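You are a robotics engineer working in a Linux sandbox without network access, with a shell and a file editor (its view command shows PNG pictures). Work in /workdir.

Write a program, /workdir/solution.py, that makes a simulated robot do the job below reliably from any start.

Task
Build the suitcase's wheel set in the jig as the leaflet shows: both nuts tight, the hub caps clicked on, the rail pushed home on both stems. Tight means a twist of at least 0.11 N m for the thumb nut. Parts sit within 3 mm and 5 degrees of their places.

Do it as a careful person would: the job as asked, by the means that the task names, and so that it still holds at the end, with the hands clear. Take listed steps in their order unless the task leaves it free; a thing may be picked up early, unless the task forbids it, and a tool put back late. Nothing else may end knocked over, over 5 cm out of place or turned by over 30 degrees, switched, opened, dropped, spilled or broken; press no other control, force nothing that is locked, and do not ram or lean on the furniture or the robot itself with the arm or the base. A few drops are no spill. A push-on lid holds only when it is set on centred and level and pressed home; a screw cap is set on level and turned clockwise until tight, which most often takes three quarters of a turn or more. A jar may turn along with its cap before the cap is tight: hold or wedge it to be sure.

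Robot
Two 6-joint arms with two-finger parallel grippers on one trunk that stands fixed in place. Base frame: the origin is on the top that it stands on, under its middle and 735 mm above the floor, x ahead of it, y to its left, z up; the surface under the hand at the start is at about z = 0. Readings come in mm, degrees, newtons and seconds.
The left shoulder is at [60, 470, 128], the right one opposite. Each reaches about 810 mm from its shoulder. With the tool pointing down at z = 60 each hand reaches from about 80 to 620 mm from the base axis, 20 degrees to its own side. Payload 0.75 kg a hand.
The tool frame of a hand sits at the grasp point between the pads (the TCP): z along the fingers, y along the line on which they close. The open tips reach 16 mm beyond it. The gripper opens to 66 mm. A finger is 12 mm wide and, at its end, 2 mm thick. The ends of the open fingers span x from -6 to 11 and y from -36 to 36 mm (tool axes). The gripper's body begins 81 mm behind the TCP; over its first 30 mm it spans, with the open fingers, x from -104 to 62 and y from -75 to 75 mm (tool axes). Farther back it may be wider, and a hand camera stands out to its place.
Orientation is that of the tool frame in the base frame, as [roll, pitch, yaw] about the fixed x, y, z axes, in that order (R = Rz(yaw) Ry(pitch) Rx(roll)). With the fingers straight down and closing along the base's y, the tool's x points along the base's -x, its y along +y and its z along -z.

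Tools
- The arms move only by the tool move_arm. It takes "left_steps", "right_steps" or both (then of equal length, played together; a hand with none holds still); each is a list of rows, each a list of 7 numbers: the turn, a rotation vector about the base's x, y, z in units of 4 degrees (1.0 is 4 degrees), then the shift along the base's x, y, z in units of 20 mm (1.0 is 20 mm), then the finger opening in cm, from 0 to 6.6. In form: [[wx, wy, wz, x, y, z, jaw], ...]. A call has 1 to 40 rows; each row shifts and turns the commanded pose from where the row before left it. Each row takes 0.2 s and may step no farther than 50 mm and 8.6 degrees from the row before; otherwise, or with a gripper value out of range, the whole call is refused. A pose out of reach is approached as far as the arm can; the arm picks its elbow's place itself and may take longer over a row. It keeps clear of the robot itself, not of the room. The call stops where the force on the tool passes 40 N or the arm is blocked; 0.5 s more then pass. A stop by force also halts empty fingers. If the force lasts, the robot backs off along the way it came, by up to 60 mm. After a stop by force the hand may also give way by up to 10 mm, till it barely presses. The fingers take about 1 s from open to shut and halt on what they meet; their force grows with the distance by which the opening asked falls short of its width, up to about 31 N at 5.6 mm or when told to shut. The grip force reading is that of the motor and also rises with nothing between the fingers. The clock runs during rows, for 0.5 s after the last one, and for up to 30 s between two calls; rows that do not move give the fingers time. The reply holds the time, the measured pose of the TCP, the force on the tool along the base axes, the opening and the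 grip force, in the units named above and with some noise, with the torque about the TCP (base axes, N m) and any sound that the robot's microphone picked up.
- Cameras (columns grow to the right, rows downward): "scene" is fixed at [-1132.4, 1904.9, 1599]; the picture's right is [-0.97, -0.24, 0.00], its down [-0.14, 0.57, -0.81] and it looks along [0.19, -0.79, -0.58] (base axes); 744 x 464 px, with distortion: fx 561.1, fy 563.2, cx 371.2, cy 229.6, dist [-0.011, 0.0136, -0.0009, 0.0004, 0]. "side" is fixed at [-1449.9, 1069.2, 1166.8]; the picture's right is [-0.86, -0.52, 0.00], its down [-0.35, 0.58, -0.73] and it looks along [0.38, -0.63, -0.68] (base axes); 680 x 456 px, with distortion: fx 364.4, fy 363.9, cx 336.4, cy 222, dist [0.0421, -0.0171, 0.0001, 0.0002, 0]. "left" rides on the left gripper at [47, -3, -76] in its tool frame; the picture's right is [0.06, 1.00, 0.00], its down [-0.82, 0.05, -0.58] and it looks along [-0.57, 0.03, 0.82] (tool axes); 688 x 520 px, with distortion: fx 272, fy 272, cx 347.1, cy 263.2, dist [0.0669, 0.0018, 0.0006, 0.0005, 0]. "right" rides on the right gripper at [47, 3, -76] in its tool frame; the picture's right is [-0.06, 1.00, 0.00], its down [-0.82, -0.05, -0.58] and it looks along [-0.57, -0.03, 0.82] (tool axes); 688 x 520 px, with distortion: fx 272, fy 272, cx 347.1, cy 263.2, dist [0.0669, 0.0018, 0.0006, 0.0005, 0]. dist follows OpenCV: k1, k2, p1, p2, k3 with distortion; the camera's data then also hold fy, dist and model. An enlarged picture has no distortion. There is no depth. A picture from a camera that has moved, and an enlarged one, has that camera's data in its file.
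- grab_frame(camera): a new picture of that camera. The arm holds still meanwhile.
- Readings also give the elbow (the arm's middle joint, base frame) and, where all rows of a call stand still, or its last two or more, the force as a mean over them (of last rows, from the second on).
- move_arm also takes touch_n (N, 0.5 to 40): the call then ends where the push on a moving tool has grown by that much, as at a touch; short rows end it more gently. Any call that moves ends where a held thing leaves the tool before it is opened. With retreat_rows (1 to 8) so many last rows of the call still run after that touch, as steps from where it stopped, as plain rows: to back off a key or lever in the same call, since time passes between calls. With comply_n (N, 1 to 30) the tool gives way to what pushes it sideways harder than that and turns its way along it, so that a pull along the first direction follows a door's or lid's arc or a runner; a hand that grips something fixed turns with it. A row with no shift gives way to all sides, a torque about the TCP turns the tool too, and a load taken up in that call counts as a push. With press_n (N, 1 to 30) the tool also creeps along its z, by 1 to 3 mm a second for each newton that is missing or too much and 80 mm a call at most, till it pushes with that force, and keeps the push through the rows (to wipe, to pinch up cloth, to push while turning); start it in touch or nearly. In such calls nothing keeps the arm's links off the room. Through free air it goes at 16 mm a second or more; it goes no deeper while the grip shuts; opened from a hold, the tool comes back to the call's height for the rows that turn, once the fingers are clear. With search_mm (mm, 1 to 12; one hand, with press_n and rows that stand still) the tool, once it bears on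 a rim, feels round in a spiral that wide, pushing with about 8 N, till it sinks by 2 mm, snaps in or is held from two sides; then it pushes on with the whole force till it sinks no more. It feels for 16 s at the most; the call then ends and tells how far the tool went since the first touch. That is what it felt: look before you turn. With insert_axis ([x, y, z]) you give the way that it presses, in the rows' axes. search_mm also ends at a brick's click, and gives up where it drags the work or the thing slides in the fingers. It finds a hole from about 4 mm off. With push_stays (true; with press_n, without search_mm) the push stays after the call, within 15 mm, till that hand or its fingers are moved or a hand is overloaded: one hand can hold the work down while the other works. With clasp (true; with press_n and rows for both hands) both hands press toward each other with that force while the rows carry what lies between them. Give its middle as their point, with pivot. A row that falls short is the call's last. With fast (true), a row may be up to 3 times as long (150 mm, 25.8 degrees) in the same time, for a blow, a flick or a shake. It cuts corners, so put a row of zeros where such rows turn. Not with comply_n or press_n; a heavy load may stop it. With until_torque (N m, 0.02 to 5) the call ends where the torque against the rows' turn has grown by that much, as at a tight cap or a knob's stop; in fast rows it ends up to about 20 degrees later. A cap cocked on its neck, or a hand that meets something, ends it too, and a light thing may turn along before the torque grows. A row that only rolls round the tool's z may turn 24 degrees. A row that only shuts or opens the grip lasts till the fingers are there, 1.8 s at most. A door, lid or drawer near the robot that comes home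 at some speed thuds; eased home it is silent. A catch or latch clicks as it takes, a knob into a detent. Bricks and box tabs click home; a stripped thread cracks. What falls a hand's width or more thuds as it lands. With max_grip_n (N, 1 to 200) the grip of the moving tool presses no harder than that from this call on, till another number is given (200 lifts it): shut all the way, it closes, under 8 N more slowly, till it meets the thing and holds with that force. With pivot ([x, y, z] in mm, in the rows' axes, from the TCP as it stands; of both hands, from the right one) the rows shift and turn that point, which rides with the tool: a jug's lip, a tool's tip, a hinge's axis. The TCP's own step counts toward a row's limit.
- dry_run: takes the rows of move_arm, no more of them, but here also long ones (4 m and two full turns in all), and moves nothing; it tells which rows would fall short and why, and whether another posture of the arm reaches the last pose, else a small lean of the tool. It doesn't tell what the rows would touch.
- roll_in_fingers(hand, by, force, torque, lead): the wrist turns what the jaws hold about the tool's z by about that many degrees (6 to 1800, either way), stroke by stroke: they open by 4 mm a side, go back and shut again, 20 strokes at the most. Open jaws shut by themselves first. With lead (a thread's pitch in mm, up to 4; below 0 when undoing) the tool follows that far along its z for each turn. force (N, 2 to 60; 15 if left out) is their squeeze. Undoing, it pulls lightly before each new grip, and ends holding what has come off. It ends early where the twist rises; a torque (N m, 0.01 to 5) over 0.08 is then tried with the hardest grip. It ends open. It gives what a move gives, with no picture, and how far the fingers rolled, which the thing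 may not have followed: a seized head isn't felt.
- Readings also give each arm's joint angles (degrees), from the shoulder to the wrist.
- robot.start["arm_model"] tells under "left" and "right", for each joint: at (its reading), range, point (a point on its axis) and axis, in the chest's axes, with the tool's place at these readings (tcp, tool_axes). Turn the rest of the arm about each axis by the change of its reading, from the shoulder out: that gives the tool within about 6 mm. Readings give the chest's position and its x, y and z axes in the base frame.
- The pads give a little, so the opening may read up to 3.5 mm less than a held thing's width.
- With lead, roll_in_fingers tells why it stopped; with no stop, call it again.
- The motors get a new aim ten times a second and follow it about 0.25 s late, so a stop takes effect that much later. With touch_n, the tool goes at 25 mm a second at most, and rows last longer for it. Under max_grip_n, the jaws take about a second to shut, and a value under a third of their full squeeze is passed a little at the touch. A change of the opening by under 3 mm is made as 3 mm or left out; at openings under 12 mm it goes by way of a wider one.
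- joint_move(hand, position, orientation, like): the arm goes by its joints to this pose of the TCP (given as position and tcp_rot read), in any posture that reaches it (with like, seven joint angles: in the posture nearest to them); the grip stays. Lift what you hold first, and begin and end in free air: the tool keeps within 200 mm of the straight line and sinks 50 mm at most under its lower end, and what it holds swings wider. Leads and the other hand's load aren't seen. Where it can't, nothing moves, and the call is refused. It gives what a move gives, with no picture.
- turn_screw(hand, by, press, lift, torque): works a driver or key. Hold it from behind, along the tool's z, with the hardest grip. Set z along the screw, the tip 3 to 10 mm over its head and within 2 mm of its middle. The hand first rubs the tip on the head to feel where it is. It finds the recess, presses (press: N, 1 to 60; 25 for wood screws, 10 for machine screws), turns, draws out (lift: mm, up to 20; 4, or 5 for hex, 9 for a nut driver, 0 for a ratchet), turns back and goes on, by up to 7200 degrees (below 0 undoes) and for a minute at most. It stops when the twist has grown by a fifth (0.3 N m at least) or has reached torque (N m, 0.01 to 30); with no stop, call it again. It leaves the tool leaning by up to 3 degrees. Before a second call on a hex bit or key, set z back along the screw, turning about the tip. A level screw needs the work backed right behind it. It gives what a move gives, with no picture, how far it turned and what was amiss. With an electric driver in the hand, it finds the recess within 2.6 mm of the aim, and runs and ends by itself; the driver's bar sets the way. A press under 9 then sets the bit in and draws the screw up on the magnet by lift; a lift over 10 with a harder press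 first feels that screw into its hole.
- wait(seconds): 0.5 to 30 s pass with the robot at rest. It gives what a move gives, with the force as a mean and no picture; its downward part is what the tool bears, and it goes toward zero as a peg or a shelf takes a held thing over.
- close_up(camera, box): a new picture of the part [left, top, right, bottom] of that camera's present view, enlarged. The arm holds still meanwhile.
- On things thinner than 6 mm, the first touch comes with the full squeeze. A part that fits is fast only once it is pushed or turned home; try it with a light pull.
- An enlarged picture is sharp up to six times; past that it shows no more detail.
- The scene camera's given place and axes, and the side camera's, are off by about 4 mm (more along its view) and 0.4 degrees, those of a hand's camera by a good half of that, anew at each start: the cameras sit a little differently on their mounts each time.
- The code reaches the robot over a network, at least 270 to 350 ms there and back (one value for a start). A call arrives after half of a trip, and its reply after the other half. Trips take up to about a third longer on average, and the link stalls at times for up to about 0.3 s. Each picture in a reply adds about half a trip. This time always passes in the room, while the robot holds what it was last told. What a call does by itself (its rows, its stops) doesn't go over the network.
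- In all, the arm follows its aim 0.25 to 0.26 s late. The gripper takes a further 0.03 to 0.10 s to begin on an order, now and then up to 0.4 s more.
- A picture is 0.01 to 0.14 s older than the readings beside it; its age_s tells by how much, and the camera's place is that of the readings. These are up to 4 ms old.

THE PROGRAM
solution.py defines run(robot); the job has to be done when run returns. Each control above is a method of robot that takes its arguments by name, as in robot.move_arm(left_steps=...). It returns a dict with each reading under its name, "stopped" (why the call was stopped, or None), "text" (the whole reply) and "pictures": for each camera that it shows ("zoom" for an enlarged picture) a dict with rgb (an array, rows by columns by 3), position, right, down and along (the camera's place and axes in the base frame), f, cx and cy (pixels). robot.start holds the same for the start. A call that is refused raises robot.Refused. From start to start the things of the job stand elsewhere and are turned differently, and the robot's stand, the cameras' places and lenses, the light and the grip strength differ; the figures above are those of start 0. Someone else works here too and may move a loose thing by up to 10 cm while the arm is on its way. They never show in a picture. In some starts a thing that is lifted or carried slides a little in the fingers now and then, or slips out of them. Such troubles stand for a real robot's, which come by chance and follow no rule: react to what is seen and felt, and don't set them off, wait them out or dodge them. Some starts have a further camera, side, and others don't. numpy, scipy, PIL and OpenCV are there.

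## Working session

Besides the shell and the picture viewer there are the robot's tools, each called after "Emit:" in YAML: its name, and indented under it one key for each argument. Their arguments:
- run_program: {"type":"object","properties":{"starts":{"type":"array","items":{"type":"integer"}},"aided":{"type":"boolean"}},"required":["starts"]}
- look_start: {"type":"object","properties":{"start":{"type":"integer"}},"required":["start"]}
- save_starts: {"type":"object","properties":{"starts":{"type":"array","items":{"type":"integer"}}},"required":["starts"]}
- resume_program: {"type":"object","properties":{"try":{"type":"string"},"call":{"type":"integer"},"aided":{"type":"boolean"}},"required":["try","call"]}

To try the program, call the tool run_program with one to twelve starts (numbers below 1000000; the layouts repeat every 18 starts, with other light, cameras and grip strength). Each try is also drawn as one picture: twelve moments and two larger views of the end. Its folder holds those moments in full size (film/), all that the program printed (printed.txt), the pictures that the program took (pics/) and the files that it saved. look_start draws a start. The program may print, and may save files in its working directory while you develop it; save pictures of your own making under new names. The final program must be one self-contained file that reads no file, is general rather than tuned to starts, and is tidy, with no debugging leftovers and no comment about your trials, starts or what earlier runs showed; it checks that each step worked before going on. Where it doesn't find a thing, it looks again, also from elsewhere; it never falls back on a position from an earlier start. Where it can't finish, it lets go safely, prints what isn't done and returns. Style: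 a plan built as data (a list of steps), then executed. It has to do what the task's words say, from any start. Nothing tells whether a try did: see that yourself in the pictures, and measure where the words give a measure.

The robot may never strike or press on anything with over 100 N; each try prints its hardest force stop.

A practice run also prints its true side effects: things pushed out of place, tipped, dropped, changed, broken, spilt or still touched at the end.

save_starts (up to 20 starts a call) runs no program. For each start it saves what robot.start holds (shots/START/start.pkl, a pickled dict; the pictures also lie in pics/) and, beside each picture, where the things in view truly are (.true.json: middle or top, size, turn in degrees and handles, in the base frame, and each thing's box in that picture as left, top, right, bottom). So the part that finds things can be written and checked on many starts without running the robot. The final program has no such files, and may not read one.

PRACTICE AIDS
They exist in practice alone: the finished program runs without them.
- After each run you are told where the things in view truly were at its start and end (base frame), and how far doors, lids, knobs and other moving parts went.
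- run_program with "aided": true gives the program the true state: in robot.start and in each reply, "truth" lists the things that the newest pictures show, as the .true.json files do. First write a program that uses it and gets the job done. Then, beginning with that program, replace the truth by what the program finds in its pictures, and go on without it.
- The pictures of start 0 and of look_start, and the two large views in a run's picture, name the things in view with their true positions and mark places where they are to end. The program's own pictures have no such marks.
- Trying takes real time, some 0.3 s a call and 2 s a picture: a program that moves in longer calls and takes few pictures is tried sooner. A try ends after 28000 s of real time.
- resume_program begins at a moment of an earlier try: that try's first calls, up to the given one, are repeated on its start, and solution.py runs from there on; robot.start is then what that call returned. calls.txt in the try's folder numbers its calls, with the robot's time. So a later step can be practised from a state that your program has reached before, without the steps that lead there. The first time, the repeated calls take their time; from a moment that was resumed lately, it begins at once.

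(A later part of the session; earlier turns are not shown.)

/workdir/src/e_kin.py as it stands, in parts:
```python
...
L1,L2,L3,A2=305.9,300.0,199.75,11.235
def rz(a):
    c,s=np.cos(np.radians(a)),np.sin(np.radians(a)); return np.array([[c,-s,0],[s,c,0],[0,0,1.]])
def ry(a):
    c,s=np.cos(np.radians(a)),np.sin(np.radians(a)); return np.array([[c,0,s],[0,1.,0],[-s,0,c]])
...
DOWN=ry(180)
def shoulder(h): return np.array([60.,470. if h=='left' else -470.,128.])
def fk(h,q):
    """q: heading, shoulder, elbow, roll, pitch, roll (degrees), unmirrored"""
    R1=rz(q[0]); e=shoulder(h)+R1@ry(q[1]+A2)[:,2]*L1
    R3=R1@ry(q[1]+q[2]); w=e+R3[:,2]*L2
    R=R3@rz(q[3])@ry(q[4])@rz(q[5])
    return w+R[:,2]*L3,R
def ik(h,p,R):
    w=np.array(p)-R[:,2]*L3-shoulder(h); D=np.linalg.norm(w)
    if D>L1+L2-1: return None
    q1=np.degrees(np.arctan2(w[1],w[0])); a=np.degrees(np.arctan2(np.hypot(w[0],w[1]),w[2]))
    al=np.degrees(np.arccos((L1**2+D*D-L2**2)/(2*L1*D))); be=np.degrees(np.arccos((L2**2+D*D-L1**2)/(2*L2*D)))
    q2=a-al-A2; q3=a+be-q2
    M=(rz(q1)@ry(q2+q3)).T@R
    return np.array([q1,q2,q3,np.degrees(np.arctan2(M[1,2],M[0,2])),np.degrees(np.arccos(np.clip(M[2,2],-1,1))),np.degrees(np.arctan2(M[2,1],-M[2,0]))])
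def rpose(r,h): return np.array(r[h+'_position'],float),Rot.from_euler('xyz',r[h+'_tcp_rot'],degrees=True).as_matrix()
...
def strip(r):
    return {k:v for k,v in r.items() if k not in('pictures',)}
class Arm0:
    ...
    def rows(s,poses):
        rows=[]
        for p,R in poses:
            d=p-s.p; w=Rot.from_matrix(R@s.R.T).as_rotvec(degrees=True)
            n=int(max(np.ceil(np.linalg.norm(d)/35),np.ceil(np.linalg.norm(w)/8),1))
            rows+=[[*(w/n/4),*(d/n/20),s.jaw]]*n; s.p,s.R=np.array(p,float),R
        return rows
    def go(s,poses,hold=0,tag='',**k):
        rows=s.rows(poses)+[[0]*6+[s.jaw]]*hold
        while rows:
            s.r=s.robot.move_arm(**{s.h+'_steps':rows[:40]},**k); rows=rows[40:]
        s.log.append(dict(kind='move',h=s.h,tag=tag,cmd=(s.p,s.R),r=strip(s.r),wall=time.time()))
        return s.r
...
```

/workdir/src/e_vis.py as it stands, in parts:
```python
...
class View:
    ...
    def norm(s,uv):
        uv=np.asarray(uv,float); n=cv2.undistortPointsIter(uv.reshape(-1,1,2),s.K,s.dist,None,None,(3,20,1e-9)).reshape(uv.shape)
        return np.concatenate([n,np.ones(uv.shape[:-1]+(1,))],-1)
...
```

```bash
cd /workdir; cat > fr1.py <<'EOF'
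import sys; exec(open('src/e_kin.py').read())
def jac(h,q,at):
    R1=rz(q[0]); S=shoulder(h); e=S+R1@ry(q[1]+A2)[:,2]*L1; R3=R1@ry(q[1]+q[2]); w=e+R3[:,2]*L2; R4=R3@rz(q[3]); R=R4@ry(q[4]); p=w+R[:,2]*at
    ax=[np.array([0,0,1.]),R1[:,1],R1[:,1],R3[:,2],R4[:,1],R[:,2]]; pt=[S,S,e,w,w,w]
    return np.array([np.concatenate([np.cross(a,p-o)/1000,a]) for a,o in zip(ax,pt)]).T
LL=pickle.load(open('runs/008_start9/log.pkl','rb'))
for e in LL:
    h=e['h']; d=np.linalg.norm(rpose(e['r'],h)[0]-e['cmd'][0])
    if e['r']['stopped'] or (d>25 and e['tag']=='far'): print(h,e['tag'],e['cmd'][0],e['r'][h+'_position'],e['r']['stopped'],[l for l in e['r']['text'].split('\n') if ':' not in l or len(l)>90], e['r']['left_position'])
for run in sys.argv[1:]:
  LL=pickle.load(open(run+'/log.pkl','rb'))
  for h in ('right','left'):
    L=[e for e in LL if e['h']==h]; rows=[]; prev=None
    for e in L:
        q=ik(h,*rpose(e['r'],h)); qc=ik(h,*e['cmd']); r=e['r']
        if q is None or qc is None: continue
        w=np.concatenate([r.get(h+'_mean force',r[h+'_contact_force']),r[h+'_wrist_torque']])
        if e['tag']=='mv' and abs(qc-q).max()<3: rows.append((q,qc-q,np.sign(q-prev),jac(h,q,0).T@w,jac(h,q,200).T@(w*[1,1,1,0,0,0])))
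        prev=q
    if len(rows)<8: continue
    Q,E,S,T,T2=map(np.array,zip(*rows)); print(run,h,len(Q))
    s2=np.sin(np.radians(Q[:,1]+A2)); st=np.sin(np.radians(Q[:,1]+Q[:,2]+Q[:,4]))
    for j in range(6):
        g={1:s2,2:st,4:st}.get(j,0*s2); out=''
        for TT in (T,T2):
            A2_=np.column_stack([np.ones(len(Q)),g,E[:,j]]); y=np.linalg.lstsq(A2_,TT[:,j],rcond=None)[0]
            out+=f' | c0,cg {y[:2]} kp {-y[2]*57.3:.1f} rms {(A2_@y-TT[:,j]).std():.3f} of {TT[:,j].std():.3f}'
        print('  j',j+1,out)
EOF
python3 fr1.py runs/008_start0
```

```text
right far [220. -20. 100.] [384.3, -29.9, 128.6] None ['right hand out of reach, approached as far as the arm can: row 2 (row 2: the arm would meet the other arm; short by 16.0 mm and 2.0 degrees)'] [290.4, 10.3, 224.3]
right far [ 370. -250.  130.] [546.7, -264.0, 163.2] None [] [290.4, 10.2, 224.2]
runs/008_start0 right 24
  j 1  | c0,cg [-0.04  0.  ] kp 22.1 rms 0.140 of 0.154 | c0,cg [-0.03  0.  ] kp 17.9 rms 0.141 of 0.151
  j 2  | c0,cg [-0.72 -1.09] kp 77.5 rms 0.207 of 1.333 | c0,cg [-0.41 -0.54] kp 48.1 rms 0.964 of 1.264
  j 3  | c0,cg [-0.78 -0.21] kp 129.6 rms 0.467 of 1.098 | c0,cg [-1.47  0.24] kp 211.2 rms 1.165 of 2.021
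  j 4  | c0,cg [0.01 0.  ] kp 8.1 rms 0.051 of 0.056 | c0,cg [-0.02  0.  ] kp 3.1 rms 0.083 of 0.083
  j 5  | c0,cg [ 0.01 -0.11] kp 31.1 rms 0.109 of 0.168 | c0,cg [-0.09  1.83] kp 73.4 rms 1.088 of 1.179
  j 6  | c0,cg [0. 0.] kp 2.5 rms 0.022 of 0.025 | c0,cg [-0.  0.] kp 0.0 rms 0.000 of 0.000
runs/008_start0 left 24
  j 1  | c0,cg [-0.01  0.  ] kp 39.8 rms 0.116 of 0.163 | c0,cg [-0.02  0.  ] kp 42.5 rms 0.130 of 0.178
  j 2  | c0,cg [-0.61 -1.1 ] kp 72.2 rms 0.313 of 1.320 | c0,cg [-0.69 -0.28] kp 50.6 rms 0.923 of 1.287
  j 3  | c0,cg [-0.39  1.33] kp 91.6 rms 0.623 of 0.927 | c0,cg [-0.93  2.07] kp 165.8 rms 1.435 of 1.889
  j 4  | c0,cg [-0.01  0.  ] kp 13.7 rms 0.045 of 0.064 | c0,cg [-0.01  0.  ] kp 7.4 rms 0.074 of 0.078
  j 5  | c0,cg [-0.03 -0.29] kp 27.4 rms 0.142 of 0.201 | c0,cg [-0.25  0.23] kp 70.9 rms 1.078 of 1.146
  j 6  | c0,cg [0. 0.] kp 3.4 rms 0.025 of 0.029 | c0,cg [0. 0.] kp -0.0 rms 0.000 of 0.000
```

```bash
cd /workdir; cat > fr2.py <<'EOF'
import sys; exec(open('src/e_kin.py').read())
exec(open('fr1.py').read().split('LL=pickle')[0].split('\n',1)[1])
LL=pickle.load(open('runs/008_start0/log.pkl','rb'))
for h in ('right','left'):
  L=[e for e in LL if e['h']==h and e['tag'] in('mv','hold')]
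  Q=np.array([ik(h,*rpose(e['r'],h)) for e in L]); E=np.array([ik(h,*e['cmd']) for e in L])-Q
  W=np.array([np.concatenate([e['r'][h+'_mean force'],e['r'][h+'_wrist_torque']]) for e in L])
  s2=np.sin(np.radians(Q[:,1]+A2)); st=np.sin(np.radians(Q[:,1]+Q[:,2]+Q[:,4]))
  for at in (-20,0,10,20,40):
    T=np.array([jac(h,q,at).T@w for q,w in zip(Q,W)]); out=f'{h} {at} '
    for j in range(5):
        A=np.column_stack([np.ones(len(Q)),s2,st,E[:,j]]); y=np.linalg.lstsq(A,T[:,j],rcond=None)[0]; out+=f' | kp {-y[3]*57.3:.1f} rms {(A@y-T[:,j]).std():.3f}'
    print(out)
  if h=='right':
    for e,q,er,w in list(zip(L,Q,E,W))[:15]: print(e['tag'],q.round(1),er,w,e['r'][h+'_contact_force'])
EOF
python3 fr2.py
```

```text
right -20  | kp 27.8 rms 0.129 | kp 82.1 rms 0.227 | kp 117.3 rms 0.422 | kp 8.9 rms 0.049 | kp 24.4 rms 0.146
right 0  | kp 27.2 rms 0.129 | kp 78.8 rms 0.183 | kp 124.7 rms 0.436 | kp 8.8 rms 0.047 | kp 31.2 rms 0.110
right 10  | kp 26.9 rms 0.129 | kp 77.1 rms 0.174 | kp 128.4 rms 0.450 | kp 8.8 rms 0.047 | kp 34.6 rms 0.124
right 20  | kp 26.7 rms 0.129 | kp 75.5 rms 0.176 | kp 132.1 rms 0.468 | kp 8.7 rms 0.047 | kp 38.0 rms 0.154
right 40  | kp 26.1 rms 0.129 | kp 72.2 rms 0.212 | kp 139.5 rms 0.514 | kp 8.6 rms 0.047 | kp 44.7 rms 0.237
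mv [49.8  0.8 97.2 -2.1 79.  26.2] [ 0.02 -1.74 -1.14  0.1  -0.01 -0.03] [ 0.17 -0.46 -4.55 -0.07  0.12  0.02] [-0.2, 0.4, -4.0]
mv [ 47.    3.  100.1   2.   82.6  22.4] [-0.09  0.   -0.06  0.04  0.36 -0.2 ] [ 0.36  0.91  2.62  0.1  -0.09 -0.02] [1.3, 0.4, 2.5]
mv [46.7  1.  96.8  2.  83.  25.8] [ 0.15 -2.01 -0.76  0.03 -0.06  0.4 ] [-0.58 -0.07 -4.36  0.   -0.05  0.04] [-0.1, 0.8, -4.7]
mv [ 49.7   3.1 100.   -1.8  79.   22.1] [ 0.13 -0.08  0.04 -0.22 -0.06  0.11] [ 1.21  0.79  3.85 -0.11  0.16  0.01] [0.5, 0.9, 4.1]
hold [ 49.8   3.1 100.1  -1.9  78.9  22.1] [ 0.06 -0.11 -0.05 -0.12  0.02  0.11] [ 0.99  0.63  3.45 -0.1   0.16  0.01] [0.9, -0.2, 3.8]
mv [50.5 29.1 75.5 -1.9 79.7 22.8] [ 0.12 -2.48  0.09 -0.15  0.17 -0.26] [ 6.76  7.72 -0.95  0.16 -0.12 -0.02] [5.0, 6.1, -1.2]
mv [47.6 31.  72.2  2.2 76.3 26.1] [ 0.07 -0.37 -0.64 -0.16 -0.51  0.49] [-7.84 -8.3  -0.86 -0.19  0.08  0.02] [-8.5, -8.1, -1.9]
mv [47.6 31.  72.1  1.8 76.  23.2] [ 0.04 -0.44 -0.52  0.15 -0.16 -0.6 ] [-3.2  -3.96  1.12 -0.1   0.2  -0.04] [-3.0, -4.2, 1.4]
mv [50.3 28.9 75.8 -1.8 79.5 26.3] [ 0.35 -2.26 -0.28 -0.23  0.35  0.28] [ 7.61  8.91 -0.68  0.21 -0.08 -0.02] [6.6, 8.3, -0.9]
hold [50.3 28.9 75.8 -1.8 79.7 26.3] [ 0.32 -2.28 -0.22 -0.18  0.17  0.25] [ 6.62  7.46 -1.27  0.13 -0.06  0.  ] [7.1, 6.2, -0.8]
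mv [ 37.9 -19.9 132.6   1.9  70.2  16.6] [-0.05 -1.34  0.36  0.15  0.05 -0.4 ] [ 6.24  3.87  0.15  0.06 -0.18  0.  ] [5.4, 3.4, -0.2]
mv [ 35.  -17.2 129.6  -1.8  66.7  19.8] [-0.11 -0.07 -0.58 -0.16 -0.46  0.36] [-5.73 -3.56 -1.61 -0.09  0.17 -0.01] [-5.4, -3.7, -1.6]
mv [ 35.  -17.2 132.9   1.5  69.9  20.5] [-0.08 -0.05  0.1   0.51  0.37 -0.36] [ 2.04  0.48  2.36  0.06 -0.18  0.01] [2.5, 0.1, 2.2]
mv [ 37.7 -19.8 129.8  -2.   66.5  16.3] [ 0.14 -1.44 -0.81 -0.02 -0.22 -0.11] [ 0.75 -0.74 -4.38 -0.07  0.19 -0.04] [-0.1, 0.3, -3.7]
hold [ 37.8 -19.8 129.6  -2.   66.4  16.4] [ 0.08 -1.49 -0.62  0.04 -0.17 -0.2 ] [ 0.28 -0.15 -3.92 -0.04  0.13 -0.03] [0.8, -0.9, -3.6]
left -20  | kp 44.2 rms 0.105 | kp 77.5 rms 0.340 | kp 94.5 rms 0.526 | kp 12.0 rms 0.040 | kp 22.5 rms 0.188
left 0  | kp 44.2 rms 0.105 | kp 74.5 rms 0.278 | kp 101.1 rms 0.570 | kp 12.8 rms 0.040 | kp 28.2 rms 0.134
left 10  | kp 44.2 rms 0.105 | kp 73.1 rms 0.254 | kp 104.5 rms 0.597 | kp 13.2 rms 0.041 | kp 31.0 rms 0.132
left 20  | kp 44.2 rms 0.105 | kp 71.6 rms 0.239 | kp 107.8 rms 0.626 | kp 13.6 rms 0.042 | kp 33.9 rms 0.150
left 40  | kp 44.2 rms 0.106 | kp 68.7 rms 0.236 | kp 114.4 rms 0.693 | kp 14.4 rms 0.045 | kp 39.6 rms 0.221
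```

```bash
cd /workdir; cat > src/x3.py <<'EOF'
def run(robot):
    log=[]; rng=np.random.default_rng(2); h='right'
    try:
        a=Arm0(robot,h,log)
        def jm(p,R,tag='jm'):
            a.r=robot.joint_move(hand=h,position=list(map(float,p)),orientation=Rot.from_matrix(R).as_euler('xyz',degrees=True).tolist()); a.p,a.R=np.array(p,float),R
            log.append(dict(kind='move',h=h,tag=tag,cmd=(a.p,a.R),r=strip(a.r),wall=time.time()))
        jm([370,-245,130],DOWN)
        q=ik(h,a.p,a.R)
        for s in (1,-1):
            for i in range(22):
                q=q+s*np.array([.3,.3,-.3,.3,.3,.3]); a.go([fk(h,q)],3,tag='sweep')
        a.jaw=0.0
        a.go([(np.array([290,-200,70.]),DOWN)],6,tag='above')
        a.go([(np.array([290,-200,32.]),DOWN)],3,tag='near')
        q=ik(h,a.p,a.R)
        for i in range(6):
            q=q+[0,.7,0,0,0,0]; a.go([fk(h,q)],3,tag='press2')
        for i in range(5):
            q=q+[0,.7,.9,0,0,0]; a.go([fk(h,q)],3,tag='press23')
        for j,d in ((0,.5),(3,2),(4,2),(5,2)):
            for s in (1,1,-1,-1,-1,-1,1,1):
                q=q+np.eye(6)[j]*d*s; a.go([fk(h,q)],3,tag=f'side{j}')
        a.go([(np.array([290,-200,120.]),DOWN)],3,tag='up')
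    finally:
        pickle.dump(log,open('log.pkl','wb'))
EOF
cat src/e_kin.py src/x3.py > solution.py
cat > fr3.py <<'EOF'
import sys; exec(open('src/e_kin.py').read())
exec(open('fr1.py').read().split('LL=pickle')[0].split('\n',1)[1])
h='right'
for e in pickle.load(open(sys.argv[1]+'/log.pkl','rb')):
    r=e['r']; q=ik(h,*rpose(r,h)); qc=ik(h,*e['cmd']); w=np.concatenate([r.get(h+'_mean force',r[h+'_contact_force']),r[h+'_wrist_torque']])
    f=lambda v:' '.join(f'{x:5.2f}' for x in v)
    print(e['tag'][:7].ljust(7),'e',f(qc-q),'| t',f(-jac(h,q,0).T@w),'' if e['tag']=='sweep' else r[h+'_position'],r['stopped'] or '')
EOF
```

```text
(no output)
```

Emit:
run_program:
  starts: [0]

```text
start 0: the program ran to its end; ended at 150 s after 91 calls; force stops 3, the hardest at 46 N; side effects: none; picture: runs/009_start0/film.png
truly, at the start (base frame, mm): wheel axle middle [218.0, -242.0, 31.0], turned -92.0 degrees; wheel bearing middle [515.0, 189.0, 7.0], turned -99.0 degrees; suitcase wheel middle [609.0, 58.0, 6.0], turned 13.0 degrees; wheel bearing middle [273.0, 148.0, 7.0], turned -6.0 degrees; suitcase wheel middle [147.0, -38.0, 6.0], turned -86.0 degrees; castor leg middle [363.0, 32.0, 7.0], turned -95.0 degrees; wheel washer middle [428.0, -366.0, 20.0], turned -103.0 degrees; wheel axle middle [541.0, -476.0, 31.0], turned 143.0 degrees; wheel bearing middle [455.0, -194.0, 7.0], turned 115.0 degrees; suitcase wheel middle [227.0, 38.0, 6.0], turned 140.0 degrees; suitcase wheel middle [467.0, -89.0, 6.0], turned -60.0 degrees; castor leg middle [127.0, 65.0, 7.0], turned 6.0 degrees; wheel washer middle [414.0, -426.0, 20.0], turned -103.0 degrees; castor rail middle [110.0, -256.0, 22.0], turned 77.0 degrees; thumb nut middle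 [302.0, -342.0, 5.0], turned 116.0 degrees; hub cap middle [467.0, -493.0, 6.0], turned 48.0 degrees
truly, at the end (base frame, mm): wheel axle middle [218.0, -242.0, 31.0], turned -92.0 degrees; wheel bearing middle [515.0, 189.0, 7.0], turned -99.0 degrees; suitcase wheel middle [609.0, 58.0, 6.0], turned 13.0 degrees; suitcase wheel middle [147.0, -38.0, 6.0], turned -86.0 degrees; castor leg middle [363.0, 32.0, 7.0], turned -95.0 degrees; wheel washer middle [428.0, -366.0, 20.0], turned -103.0 degrees; wheel axle middle [541.0, -476.0, 31.0], turned 143.0 degrees; wheel bearing middle [455.0, -194.0, 7.0], turned 115.0 degrees; suitcase wheel middle [227.0, 38.0, 6.0], turned 140.0 degrees; suitcase wheel middle [467.0, -89.0, 6.0], turned -60.0 degrees; castor leg middle [127.0, 65.0, 7.0], turned 6.0 degrees; wheel washer middle [414.0, -426.0, 20.0], turned -103.0 degrees; castor rail middle [110.0, -256.0, 22.0], turned 77.0 degrees; thumb nut middle [302.0, -342.0, 5.0], turned 116.0 degrees; hub cap middle [467.0, -493.0, 6.0], turned 48.0 degrees; hub cap middle [279.0, -466.0, 6.0], turned -3.0 degrees
```

```bash
cd /workdir; python3 fr3.py runs/009_start0
```

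```text
jm      e  0.05  0.03  0.07  0.08 -0.15  0.12 | t  0.28  1.26  1.11 -0.04 -0.14  0.00 [370.2, -245.6, 130.5] 
sweep   e  0.02 -0.34 -0.26  0.08 -0.06  0.08 | t  0.07  0.76 -0.39  0.05 -0.14  0.02  
sweep   e  0.01 -0.08 -0.53  0.23  0.23  0.13 | t  0.11  0.85 -0.04  0.03 -0.16  0.05  
sweep   e  0.17 -0.09 -0.79  0.14  0.32 -0.00 | t  0.04  0.97 -1.09  0.07  0.18  0.03  
sweep   e  0.25 -0.08 -0.81  0.14  0.09  0.17 | t  0.15  1.02 -1.27  0.07  0.21  0.06  
sweep   e  0.02 -0.22 -0.79  0.30  0.37 -0.02 | t  0.18  1.09 -1.22  0.06  0.25  0.02  
sweep   e  0.01 -0.28 -0.64  0.29  0.05  0.06 | t  0.13  1.04 -1.29  0.04  0.21  0.01  
sweep   e -0.06 -0.31 -0.77  0.44  0.36  0.03 | t  0.15  1.03 -1.23  0.05  0.14 -0.01  
sweep   e  0.26 -0.37 -0.59 -0.12  0.17  0.09 | t  0.29  0.95 -1.35  0.04  0.18 -0.01  
sweep   e  0.14 -0.10 -0.83  0.22  0.53  0.05 | t  0.02  0.87 -0.85  0.07  0.14  0.05  
sweep   e  0.17 -0.16 -0.73  0.20  0.28  0.16 | t  0.15  0.86 -1.44  0.05  0.20  0.03  
sweep   e  0.17 -0.27 -0.68  0.17  0.12  0.25 | t  0.11  1.09 -1.28  0.06  0.19 -0.00  
sweep   e  0.10 -0.00 -0.87  0.44  0.36  0.19 | t  0.15  0.76 -0.98  0.03  0.17 -0.00  
sweep   e  0.09 -0.14 -0.89  0.31  0.25 -0.01 | t  0.20  1.01 -1.33  0.04  0.21  0.01  
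sweep   e  0.01 -0.08 -0.85  0.38  0.24 -0.04 | t  0.02  0.98 -1.27  0.09  0.18  0.04  
sweep   e  0.11 -0.24 -0.55  0.35 -0.11  0.13 | t  0.05  1.07 -1.30  0.07  0.18  0.04  
sweep   e  0.11 -0.09 -0.77  0.12  0.05  0.16 | t -0.00  0.89 -1.06  0.00  0.09 -0.00  
sweep   e  0.21 -0.01 -0.89  0.33  0.32  0.29 | t  0.27  1.15 -1.26  0.00  0.18 -0.01  
sweep   e  0.20 -0.13 -0.81  0.34  0.25  0.34 | t  0.09  1.08 -1.31  0.05  0.18  0.05  
sweep   e  0.17 -0.26 -0.62  0.29 -0.03 -0.10 | t  0.02  0.90 -1.30  0.07  0.10  0.02  
sweep   e -0.01 -0.05 -0.85  0.55  0.33 -0.17 | t  0.10  0.91 -0.77  0.05 -0.06  0.05  
sweep   e  0.27  0.04 -1.09  0.12  0.48  0.17 | t  0.15  0.99 -1.23  0.07  0.15  0.01  
sweep   e  0.30 -0.11 -0.96  0.05  0.30  0.28 | t  0.04  1.00 -1.29  0.06  0.21  0.03  
sweep   e -0.02 -0.41 -0.61 -0.17  0.02  0.04 | t -0.05  0.79 -0.80 -0.06 -0.15 -0.06  
sweep   e -0.15 -0.80 -0.18  0.21 -0.24 -0.13 | t -0.07  0.29 -0.49 -0.03 -0.21 -0.01  
sweep   e -0.20 -1.07  0.07  0.13 -0.04 -0.23 | t -0.19 -0.05  0.54 -0.03 -0.20 -0.02  
sweep   e -0.13 -1.32  0.29 -0.12 -0.34 -0.17 | t -0.15 -0.07  0.33 -0.04 -0.03  0.01  
sweep   e  0.02 -1.55  0.08 -0.17 -0.16 -0.04 | t -0.11 -0.76  0.74 -0.07 -0.12 -0.04  
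sweep   e -0.18 -1.84 -0.01  0.04  0.01 -0.32 | t -0.18 -1.37  0.85 -0.07 -0.11  0.00  
sweep   e -0.01 -2.09 -0.10 -0.21  0.02 -0.14 | t -0.21 -1.82  0.83 -0.04 -0.16 -0.01  
sweep   e -0.15 -2.03 -0.06  0.09 -0.08 -0.24 | t -0.14 -1.88  0.72 -0.05 -0.15 -0.04  
sweep   e -0.11 -2.03 -0.02 -0.06 -0.01 -0.24 | t  0.02 -1.93  0.95 -0.08 -0.22 -0.05  
sweep   e -0.11 -2.22  0.10 -0.33 -0.26 -0.24 | t -0.20 -1.84  1.03 -0.04 -0.18 -0.05  
sweep   e -0.23 -2.00 -0.09 -0.00  0.08 -0.33 | t -0.13 -1.82  0.96 -0.04 -0.21 -0.01  
sweep   e -0.12 -2.28  0.21 -0.26 -0.27 -0.23 | t -0.19 -1.61  0.68 -0.06 -0.15 -0.03  
sweep   e -0.31 -2.34  0.20  0.05 -0.32 -0.19 | t -0.03 -1.70  1.04 -0.08 -0.17 -0.03  
sweep   e -0.27 -2.28  0.32 -0.20 -0.32 -0.17 | t -0.23 -1.88  0.96 -0.07 -0.18 -0.02  
sweep   e -0.35 -2.12  0.11  0.06 -0.22 -0.40 | t -0.27 -1.93  0.92 -0.02 -0.18  0.01  
sweep   e -0.17 -1.89 -0.29 -0.18  0.13 -0.14 | t -0.10 -1.73  1.10 -0.05 -0.11  0.00  
sweep   e -0.15 -1.91 -0.12  0.04 -0.07 -0.08 | t -0.14 -1.97  0.74  0.05 -0.15 -0.01  
sweep   e -0.05 -2.20  0.14 -0.24 -0.35  0.02 | t -0.15 -1.63  0.54  0.05 -0.04 -0.01  
sweep   e -0.25 -2.22  0.24  0.01 -0.37 -0.34 | t -0.21 -1.77  1.05 -0.06 -0.18 -0.05  
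sweep   e -0.16 -2.05  0.03 -0.35 -0.07 -0.24 | t -0.18 -1.83  0.79 -0.04 -0.15 -0.02  
sweep   e -0.23 -2.15  0.17 -0.16 -0.15 -0.47 | t -0.09 -1.89  1.02 -0.06 -0.15 -0.04  
sweep   e -0.29 -2.07 -0.03 -0.04  0.02 -0.16 | t -0.14 -1.80  0.97 -0.06 -0.15 -0.05  
above   e  0.04 -1.40 -0.08  0.19 -0.09  0.15 | t  0.19 -1.36  0.96  0.01 -0.20 -0.03 [289.1, -202.3, 61.0] 
near    e  0.01  0.11  0.05  0.27 -0.11  0.04 | t  0.12  0.73  0.97  0.07 -0.17  0.04 [290.7, -200.4, 32.9] 
press2  e  0.06  0.71  0.03  0.09  0.02  0.21 | t  0.34  4.19  2.99  0.05 -0.23 -0.02 [290.7, -200.2, 32.2] 
press2  e  0.06  1.40  0.02  0.09  0.04  0.21 | t  0.20  6.78  3.79  0.08 -0.13  0.04 [290.7, -200.2, 32.1] 
press2  e  0.06  2.09  0.02  0.09  0.06  0.21 | t  0.67  8.85  3.93 -0.02  0.09 -0.00 [290.7, -200.2, 32.0] 
press2  e  0.07  2.70  0.12  0.08 -0.10  0.22 | t  0.34 10.92  4.94 -0.07  0.04 -0.04 [290.7, -200.2, 31.9] 
press2  e  0.03  3.35  0.18  0.16 -0.18  0.14 | t  0.03 13.46  5.87 -0.04  0.05  0.02 [290.7, -200.2, 31.8] 
press2  e  0.06  4.05  0.32  0.40 -0.55  0.02 | t  0.41 14.75  6.28  0.05 -0.21  0.05 [291.1, -201.0, 32.4] stopped in row 3 (right hand): the force on the tool passed its limit at 44 N (the readings are from after the stop); the commanded pose is now the measured one
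press23 e  0.10  4.89  0.98  0.26 -0.16  0.15 | t  0.32  3.16  4.47  0.04 -0.14  0.00 [291.0, -200.9, 32.3] 
press23 e  0.15  5.78  1.60  0.11  0.22  0.29 | t  0.39  3.40  6.84  0.00 -0.05  0.00 [290.8, -201.0, 32.3] 
press23 e  0.17  6.63  2.22  0.12  0.50  0.20 | t  0.48  5.85  9.96 -0.02 -0.02 -0.03 [290.5, -201.6, 32.0] 
press23 e  0.14  7.62  2.78  0.34  0.96  0.04 | t  0.39  7.43 12.17  0.03  0.10  0.01 [290.7, -202.0, 32.4] stopped in row 3 (right hand): the force on the tool passed its limit at 40 N (the readings are from after the stop); the commanded pose is now the measured one
press23 e  0.13  8.37  3.61  0.08  1.07  0.29 | t  0.06  1.30  4.08 -0.06 -0.02 -0.03 [290.1, -201.5, 32.4] 
side0   e  0.58  8.40  3.58  0.18  1.13  0.18 | t  0.66  1.28  4.19 -0.07 -0.04 -0.05 [290.1, -201.4, 32.5] 
side0   e  0.89  8.40  3.58  0.53  1.11  0.17 | t  1.38  2.04  4.23 -0.10 -0.11 -0.11 [289.9, -201.3, 32.5] 
side0   e  0.45  8.47  3.49  0.44  1.22  0.38 | t  0.83  1.63  3.63  0.10  0.02  0.02 [289.9, -201.5, 32.5] 
side0   e  0.06  8.48  3.50  0.24  0.92  0.31 | t  0.25  1.72  2.99  0.01  0.30 -0.00 [289.4, -202.3, 32.6] 
side0   e -0.15  8.52  3.41 -0.29  1.00  0.43 | t -0.79  1.92  3.55 -0.03 -0.06  0.01 [289.5, -202.7, 32.5] 
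side0   e -0.55  8.58  3.30 -0.56  0.99  0.30 | t -1.59  1.88  2.77 -0.01  0.05  0.03 [289.0, -203.1, 32.4] 
side0   e -0.28  8.59  3.29 -0.10  1.04 -0.32 | t -0.72  2.31  3.98 -0.13 -0.17 -0.03 [288.9, -202.9, 32.4] 
side0   e  0.25  8.63  3.23 -0.19  1.14  0.07 | t  0.28  1.55  3.49 -0.05 -0.15 -0.03 [288.9, -202.9, 32.4] 
side3   e  0.41  8.62  3.24  1.46  1.16 -0.26 | t  1.73  2.39  4.02  0.14 -0.12  0.05 [289.0, -202.8, 32.4] 
side3   e  0.78  8.57  3.28  2.23  1.15 -1.34 | t  2.93  2.69  3.76  0.20 -0.07  0.05 [288.3, -201.9, 32.3] 
side3   e  0.54  8.61  3.22  0.67  1.18 -0.65 | t  1.50  2.59  3.54 -0.02  0.05 -0.05 [287.9, -201.9, 32.3] 
side3   e  0.02  8.64  3.26 -0.28  1.03 -0.01 | t -0.23  2.08  3.24 -0.13  0.10 -0.07 [287.5, -201.9, 32.6] 
side3   e -0.27  8.70  3.19 -1.67  1.07  0.53 | t -2.14  2.79  4.09 -0.23 -0.19 -0.12 [287.3, -202.0, 32.7] 
side3   e -0.60  8.69  3.13 -2.71  1.18  1.71 | t -3.44  3.54  4.01 -0.32 -0.20 -0.12 [287.8, -202.4, 32.4] 
side3   e -0.53  8.70  3.09 -0.78  1.28  1.22 | t -2.31  2.70  3.46 -0.01 -0.18  0.05 [288.0, -202.5, 32.3] 
side3   e -0.05  8.71  3.09  0.25  1.24  0.39 | t -0.27  1.74  1.99  0.03  0.24  0.01 [288.1, -202.8, 32.3] 
side4   e  0.05  8.72  3.05  0.19  0.72  0.15 | t -0.02  0.61  0.93 -0.01  0.18 -0.01 [282.6, -210.0, 32.3] 
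side4   e  0.15  8.68  3.03  0.07  0.44  0.38 | t -0.21  0.22  0.52 -0.05  0.18 -0.03 [277.5, -216.3, 32.4] 
side4   e  0.11  8.75  2.93  0.19 -0.12  0.22 | t -0.06  2.90  1.59 -0.01 -0.31  0.01 [280.5, -213.0, 32.1] 
side4   e  0.18  8.81  2.79  0.16 -1.54  0.31 | t -0.21  8.67  2.52  0.06 -0.68  0.04 [281.5, -212.3, 31.8] 
side4   e  0.15  9.24  2.25  0.10 -1.22  0.19 | t -0.18 10.62  2.53  0.01 -0.79 -0.02 [284.6, -208.1, 32.0] 
side4   e  0.09  9.32  2.22 -0.08 -2.34  0.25 | t  0.08 12.42  3.20 -0.02 -0.08  0.01 [285.9, -205.3, 32.4] stopped in row 3 (right hand): the force on the tool passed its limit at 46 N (the readings are from after the stop); the commanded pose is now the measured one
side4   e  0.12  9.36  2.22  0.07 -2.53  0.28 | t  0.08 -0.15 -0.55 -0.07  0.20 -0.05 [281.5, -211.4, 32.7] 
side4   e  0.11  9.40  2.22  0.11 -2.90  0.20 | t -0.04 -0.51 -0.36  0.05  0.18  0.02 [276.2, -217.7, 33.2] 
side5   e  0.07  9.41  2.24  0.46 -2.98 -0.15 | t  0.11 -0.60 -0.16 -0.01 -0.12 -0.02 [276.7, -218.3, 33.4] 
side5   e -0.14  9.38  2.30  0.92 -3.03 -0.33 | t  0.23 -0.52  0.08 -0.00 -0.18  0.00 [276.9, -218.2, 33.5] 
side5   e -0.09  9.41  2.26  0.72 -2.96 -0.36 | t -0.01 -0.40 -0.09  0.05 -0.09  0.01 [276.7, -218.0, 33.5] 
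side5   e  0.13  9.45  2.22 -0.05 -2.94  0.41 | t -0.18 -0.29 -0.21  0.05  0.04 -0.00 [275.9, -217.5, 33.5] 
side5   e  0.20  9.49  2.21 -0.18 -2.89  0.25 | t -0.07 -0.36 -0.11  0.02 -0.07  0.01 [276.0, -217.4, 33.7] 
side5   e  0.29  9.49  2.24 -0.53 -2.92  0.65 | t -0.33 -0.04 -0.41  0.07  0.19  0.01 [275.7, -217.0, 33.8] 
side5   e  0.23  9.46  2.30 -0.50 -2.94  0.67 | t  0.05 -0.13 -0.15 -0.06  0.04 -0.05 [275.7, -216.6, 33.9] 
side5   e  0.20  9.52  2.26  0.28 -2.93 -0.02 | t  0.20 -0.26 -0.09 -0.02 -0.16 -0.02 [277.2, -218.1, 34.1] 
up      e  0.04  2.02  7.30  0.08 -2.02  0.15 | t -0.09 -1.52 -1.32 -0.05  0.22 -0.01 [308.7, -178.9, 170.9] 
```

```bash
cd /workdir; cat > fr4.py <<'EOF'
import sys; exec(open('src/e_kin.py').read())
exec(open('fr1.py').read().split('LL=pickle')[0].split('\n',1)[1])
h='right'; off=None
L=pickle.load(open(sys.argv[1]+'/log.pkl','rb'))
dp=np.zeros(3); dR=np.eye(3)
for e in L:
    r=e['r']; p,R=rpose(r,h); q=ik(h,p,R); pc,Rc=e['cmd']
    qc=ik(h,pc+dp,Rc@dR); w=np.concatenate([r.get(h+'_mean force',r[h+'_contact_force']),r[h+'_wrist_torque']])
    f=lambda v:' '.join(f'{x:5.1f}' for x in v); Z=rz(q[0]).T
    if e['tag'] not in('sweep','jm','side5','up'): print(e['tag'][:7].ljust(7),'e',f(qc-q),'|dp',f(Z@(pc+dp-p)),'|F',f(Z@w[:3]),'|M',np.round(Z@w[3:],2),'|t200',f(-(jac(h,q,200).T@w)[:5]),'STOP' if r['stopped'] else '')
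    if r['stopped']: dp=p-pc; dR=Rc.T@R
EOF
python3 fr4.py runs/009_start0
```

```text
above   e   0.0  -1.4  -0.1   0.2  -0.1   0.2 |dp   2.3   0.8   9.0 |F   7.9  -0.4  -0.3 |M [-0.03  0.2  -0.03] |t200   0.2   0.2   2.5   0.1   1.4 
near    e   0.0   0.1   0.1   0.3  -0.1   0.0 |dp  -0.1   0.8  -0.9 |F   2.1  -0.5   3.2 |M [-0.06  0.17  0.04] |t200   0.1   1.2   1.4   0.1   0.2 
press2  e   0.1   0.7   0.0   0.1   0.0   0.2 |dp  -1.5   0.7  -4.5 |F   0.9  -0.9  12.7 |M [-0.07  0.23 -0.02] |t200   0.3   4.4   3.2   0.2  -0.0 
press2  e   0.1   1.4   0.0   0.1   0.0   0.2 |dp  -2.8   0.7  -8.7 |F  -3.0  -0.7  18.6 |M [-0.07  0.13  0.04] |t200   0.2   6.2   3.2   0.2  -0.7 
press2  e   0.1   2.1   0.0   0.1   0.1   0.2 |dp  -4.1   0.7 -12.9 |F  -8.3  -1.9  22.3 |M [ 0.02 -0.09  0.  ] |t200   0.7   7.2   2.3   0.3  -1.6 
press2  e   0.1   2.7   0.1   0.1  -0.1   0.2 |dp  -5.4   0.7 -17.1 |F  -9.8  -0.8  27.8 |M [ 0.06 -0.04 -0.04] |t200   0.3   9.0   3.0   0.1  -1.9 
press2  e   0.0   3.3   0.2   0.2  -0.2   0.1 |dp  -6.8   0.7 -21.3 |F -13.0  -0.1  33.9 |M [ 0.06 -0.05  0.02] |t200   0.0  10.8   3.3  -0.0  -2.6 
press2  e   0.1   4.0   0.3   0.4  -0.5   0.0 |dp  -7.9   1.5 -26.1 |F -14.5  -1.3  37.8 |M [-0.02  0.21  0.05] |t200   0.4  11.8   3.3   0.3  -3.2 STOP
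press23 e   0.0   0.7   0.8  -0.1   0.4   0.1 |dp  -7.8  -0.2  -7.3 |F   9.5  -0.9  12.1 |M [-0.05  0.14  0.  ] |t200   0.3   5.1   6.4   0.2   1.8 
press23 e   0.1   1.4   1.5  -0.3   0.9   0.3 |dp -15.6  -0.3 -14.5 |F  18.1  -1.1  15.1 |M [-0.    0.05  0.  ] |t200   0.4   7.0  10.5   0.2   3.6 
press23 e   0.1   2.1   2.2  -0.3   1.2   0.2 |dp -23.1  -0.1 -21.1 |F  23.9  -1.3  23.7 |M [ 0.01  0.02 -0.03] |t200   0.5  10.6  14.8   0.2   4.8 
press23 e   0.1   3.0   2.9  -0.1   1.7   0.0 |dp -31.2   0.3 -28.0 |F  28.1  -1.1  29.2 |M [-0.03 -0.1   0.01] |t200   0.4  13.1  17.9   0.2   5.8 STOP
press23 e  -0.0   0.4   1.0  -0.3   0.3   0.3 |dp  -8.4  -0.8  -6.3 |F  12.7  -0.1   7.5 |M [ 0.05  0.02 -0.03] |t200   0.1   3.9   6.6  -0.0   2.5 
side0   e   0.4   0.4   1.0  -0.2   0.4   0.1 |dp  -8.5   1.8  -6.4 |F  13.2  -1.7   7.7 |M [ 0.05  0.04 -0.05] |t200   0.7   3.9   6.9   0.2   2.6 
side0   e   0.6   0.4   1.0   0.2   0.4   0.0 |dp  -8.5   4.3  -6.4 |F  11.4  -3.6   9.5 |M [ 0.04  0.11 -0.11] |t200   1.4   4.4   6.5   0.5   2.2 
side0   e   0.2   0.5   0.9   0.1   0.5   0.3 |dp  -8.3   1.7  -6.4 |F   9.9  -2.4   7.6 |M [-0.12 -0.02  0.02] |t200   0.8   3.6   5.6   0.5   2.0 
side0   e  -0.1   0.5   0.9  -0.1   0.2   0.3 |dp  -7.4  -0.8  -6.5 |F   6.8  -0.7   6.1 |M [-0.01 -0.3   0.  ] |t200   0.2   3.1   4.4   0.1   1.7 
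side0   e  -0.2   0.5   0.8  -0.6   0.3   0.4 |dp  -7.1  -3.2  -6.4 |F   9.0   2.2   8.3 |M [0.04 0.06 0.01] |t200  -0.8   3.7   5.4  -0.4   1.7 
side0   e  -0.6   0.6   0.7  -0.9   0.3   0.4 |dp  -6.5  -6.0  -6.3 |F   5.8   4.5   7.0 |M [ 0.03 -0.05  0.03] |t200  -1.6   3.1   3.9  -0.7   1.2 
side0   e  -0.4   0.6   0.7  -0.4   0.3  -0.3 |dp  -6.6  -3.5  -6.3 |F   9.7   2.2  10.0 |M [ 0.14  0.17 -0.03] |t200  -0.7   4.3   6.0  -0.5   1.8 
side0   e   0.1   0.6   0.6  -0.5   0.4   0.0 |dp  -6.6  -0.8  -6.3 |F   9.8  -0.7   7.8 |M [ 0.04  0.15 -0.03] |t200   0.3   3.5   5.5   0.1   1.8 
side3   e   0.4   0.6   0.6   0.8   0.4   0.3 |dp  -6.7   4.8  -6.2 |F   9.6  -5.1  10.0 |M [-0.14  0.12  0.05] |t200   1.8   4.3   6.0   0.9   1.8 
side3   e   0.9   0.6   0.6   1.3   0.4  -0.1 |dp  -6.8   9.2  -6.0 |F   7.7  -8.5  10.2 |M [-0.21  0.07  0.05] |t200   3.0   4.3   5.3   1.5   1.5 
side3   e   0.5   0.6   0.6   0.0   0.5  -0.1 |dp  -6.7   3.3  -6.1 |F   6.9  -4.1   9.3 |M [-0.01 -0.05 -0.05] |t200   1.5   4.0   5.0   0.6   1.5 
side3   e  -0.1   0.6   0.7  -0.6   0.3  -0.0 |dp  -6.5  -2.5  -6.5 |F   7.1   0.9   7.8 |M [ 0.11 -0.1  -0.07] |t200  -0.2   3.5   4.7  -0.3   1.5 
side3   e  -0.6   0.7   0.6  -1.7   0.3  -0.1 |dp  -6.2  -8.1  -6.5 |F   8.8   6.5  11.2 |M [ 0.19  0.19 -0.12] |t200  -2.2   4.6   5.9  -1.2   1.6 
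side3   e  -1.1   0.7   0.5  -2.4   0.4   0.4 |dp  -6.1 -13.0  -6.1 |F   6.5  10.2  12.7 |M [ 0.31  0.21 -0.12] |t200  -3.5   4.9   5.4  -1.9   1.2 
side3   e  -0.8   0.7   0.5  -0.8   0.5   0.6 |dp  -6.3  -7.3  -6.1 |F   6.6   6.5  10.2 |M [0.04 0.18 0.05] |t200  -2.4   4.0   4.8  -1.0   1.2 
side3   e  -0.2   0.7   0.5  -0.1   0.5   0.4 |dp  -6.2  -1.5  -6.2 |F   2.9   0.7   5.2 |M [-0.03 -0.24  0.01] |t200  -0.3   2.3   2.6  -0.1   0.8 
side4   e  -0.1   0.6   0.3  -0.2   0.2   0.1 |dp  -3.9  -1.0  -4.6 |F   1.8   0.1   1.8 |M [-0.   -0.18 -0.01] |t200  -0.0   1.0   1.3  -0.0   0.5 
side4   e   0.0   0.4   0.2  -0.3   0.2   0.3 |dp  -2.5  -0.8  -2.9 |F   1.2   0.7   0.5 |M [ 0.04 -0.18 -0.03] |t200  -0.2   0.5   0.8  -0.2   0.4 
side4   e  -0.0   0.6   0.2  -0.1  -0.6   0.2 |dp  -0.3  -0.6  -4.4 |F  -1.2   0.1   8.9 |M [0.02 0.31 0.01] |t200  -0.1   2.6   1.3  -0.0  -0.6 
side4   e   0.0   0.8   0.2  -0.2  -2.3   0.3 |dp   5.3  -0.3  -5.7 |F -12.7   0.5  23.2 |M [-0.05  0.68  0.04] |t200  -0.2   6.0  -0.2  -0.0  -3.4 
side4   e   0.0   1.4  -0.2  -0.3  -2.2   0.2 |dp   7.0  -0.7  -7.3 |F -17.9   0.6  27.7 |M [-0.03  0.79 -0.02] |t200  -0.2   7.0  -1.0  -0.1  -4.4 
side4   e  -0.1   1.6  -0.2  -0.4  -3.6   0.2 |dp  10.9  -1.5  -8.8 |F -21.0  -0.3  29.9 |M [0.03 0.08 0.01] |t200   0.1   8.3  -0.9   0.0  -4.2 STOP
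side4   e   0.0  -0.1  -0.1   0.1   0.0   0.0 |dp   0.6   0.6   0.8 |F  -2.0  -0.1  -1.6 |M [ 0.06 -0.2  -0.05] |t200   0.1  -0.5  -0.9  -0.1  -0.2 
side4   e   0.0  -0.2  -0.2   0.2  -0.1  -0.0 |dp   2.0   0.7   1.7 |F  -0.2   0.1  -2.1 |M [-0.04 -0.18  0.02] |t200  -0.0  -0.5  -0.4   0.0   0.2 
```

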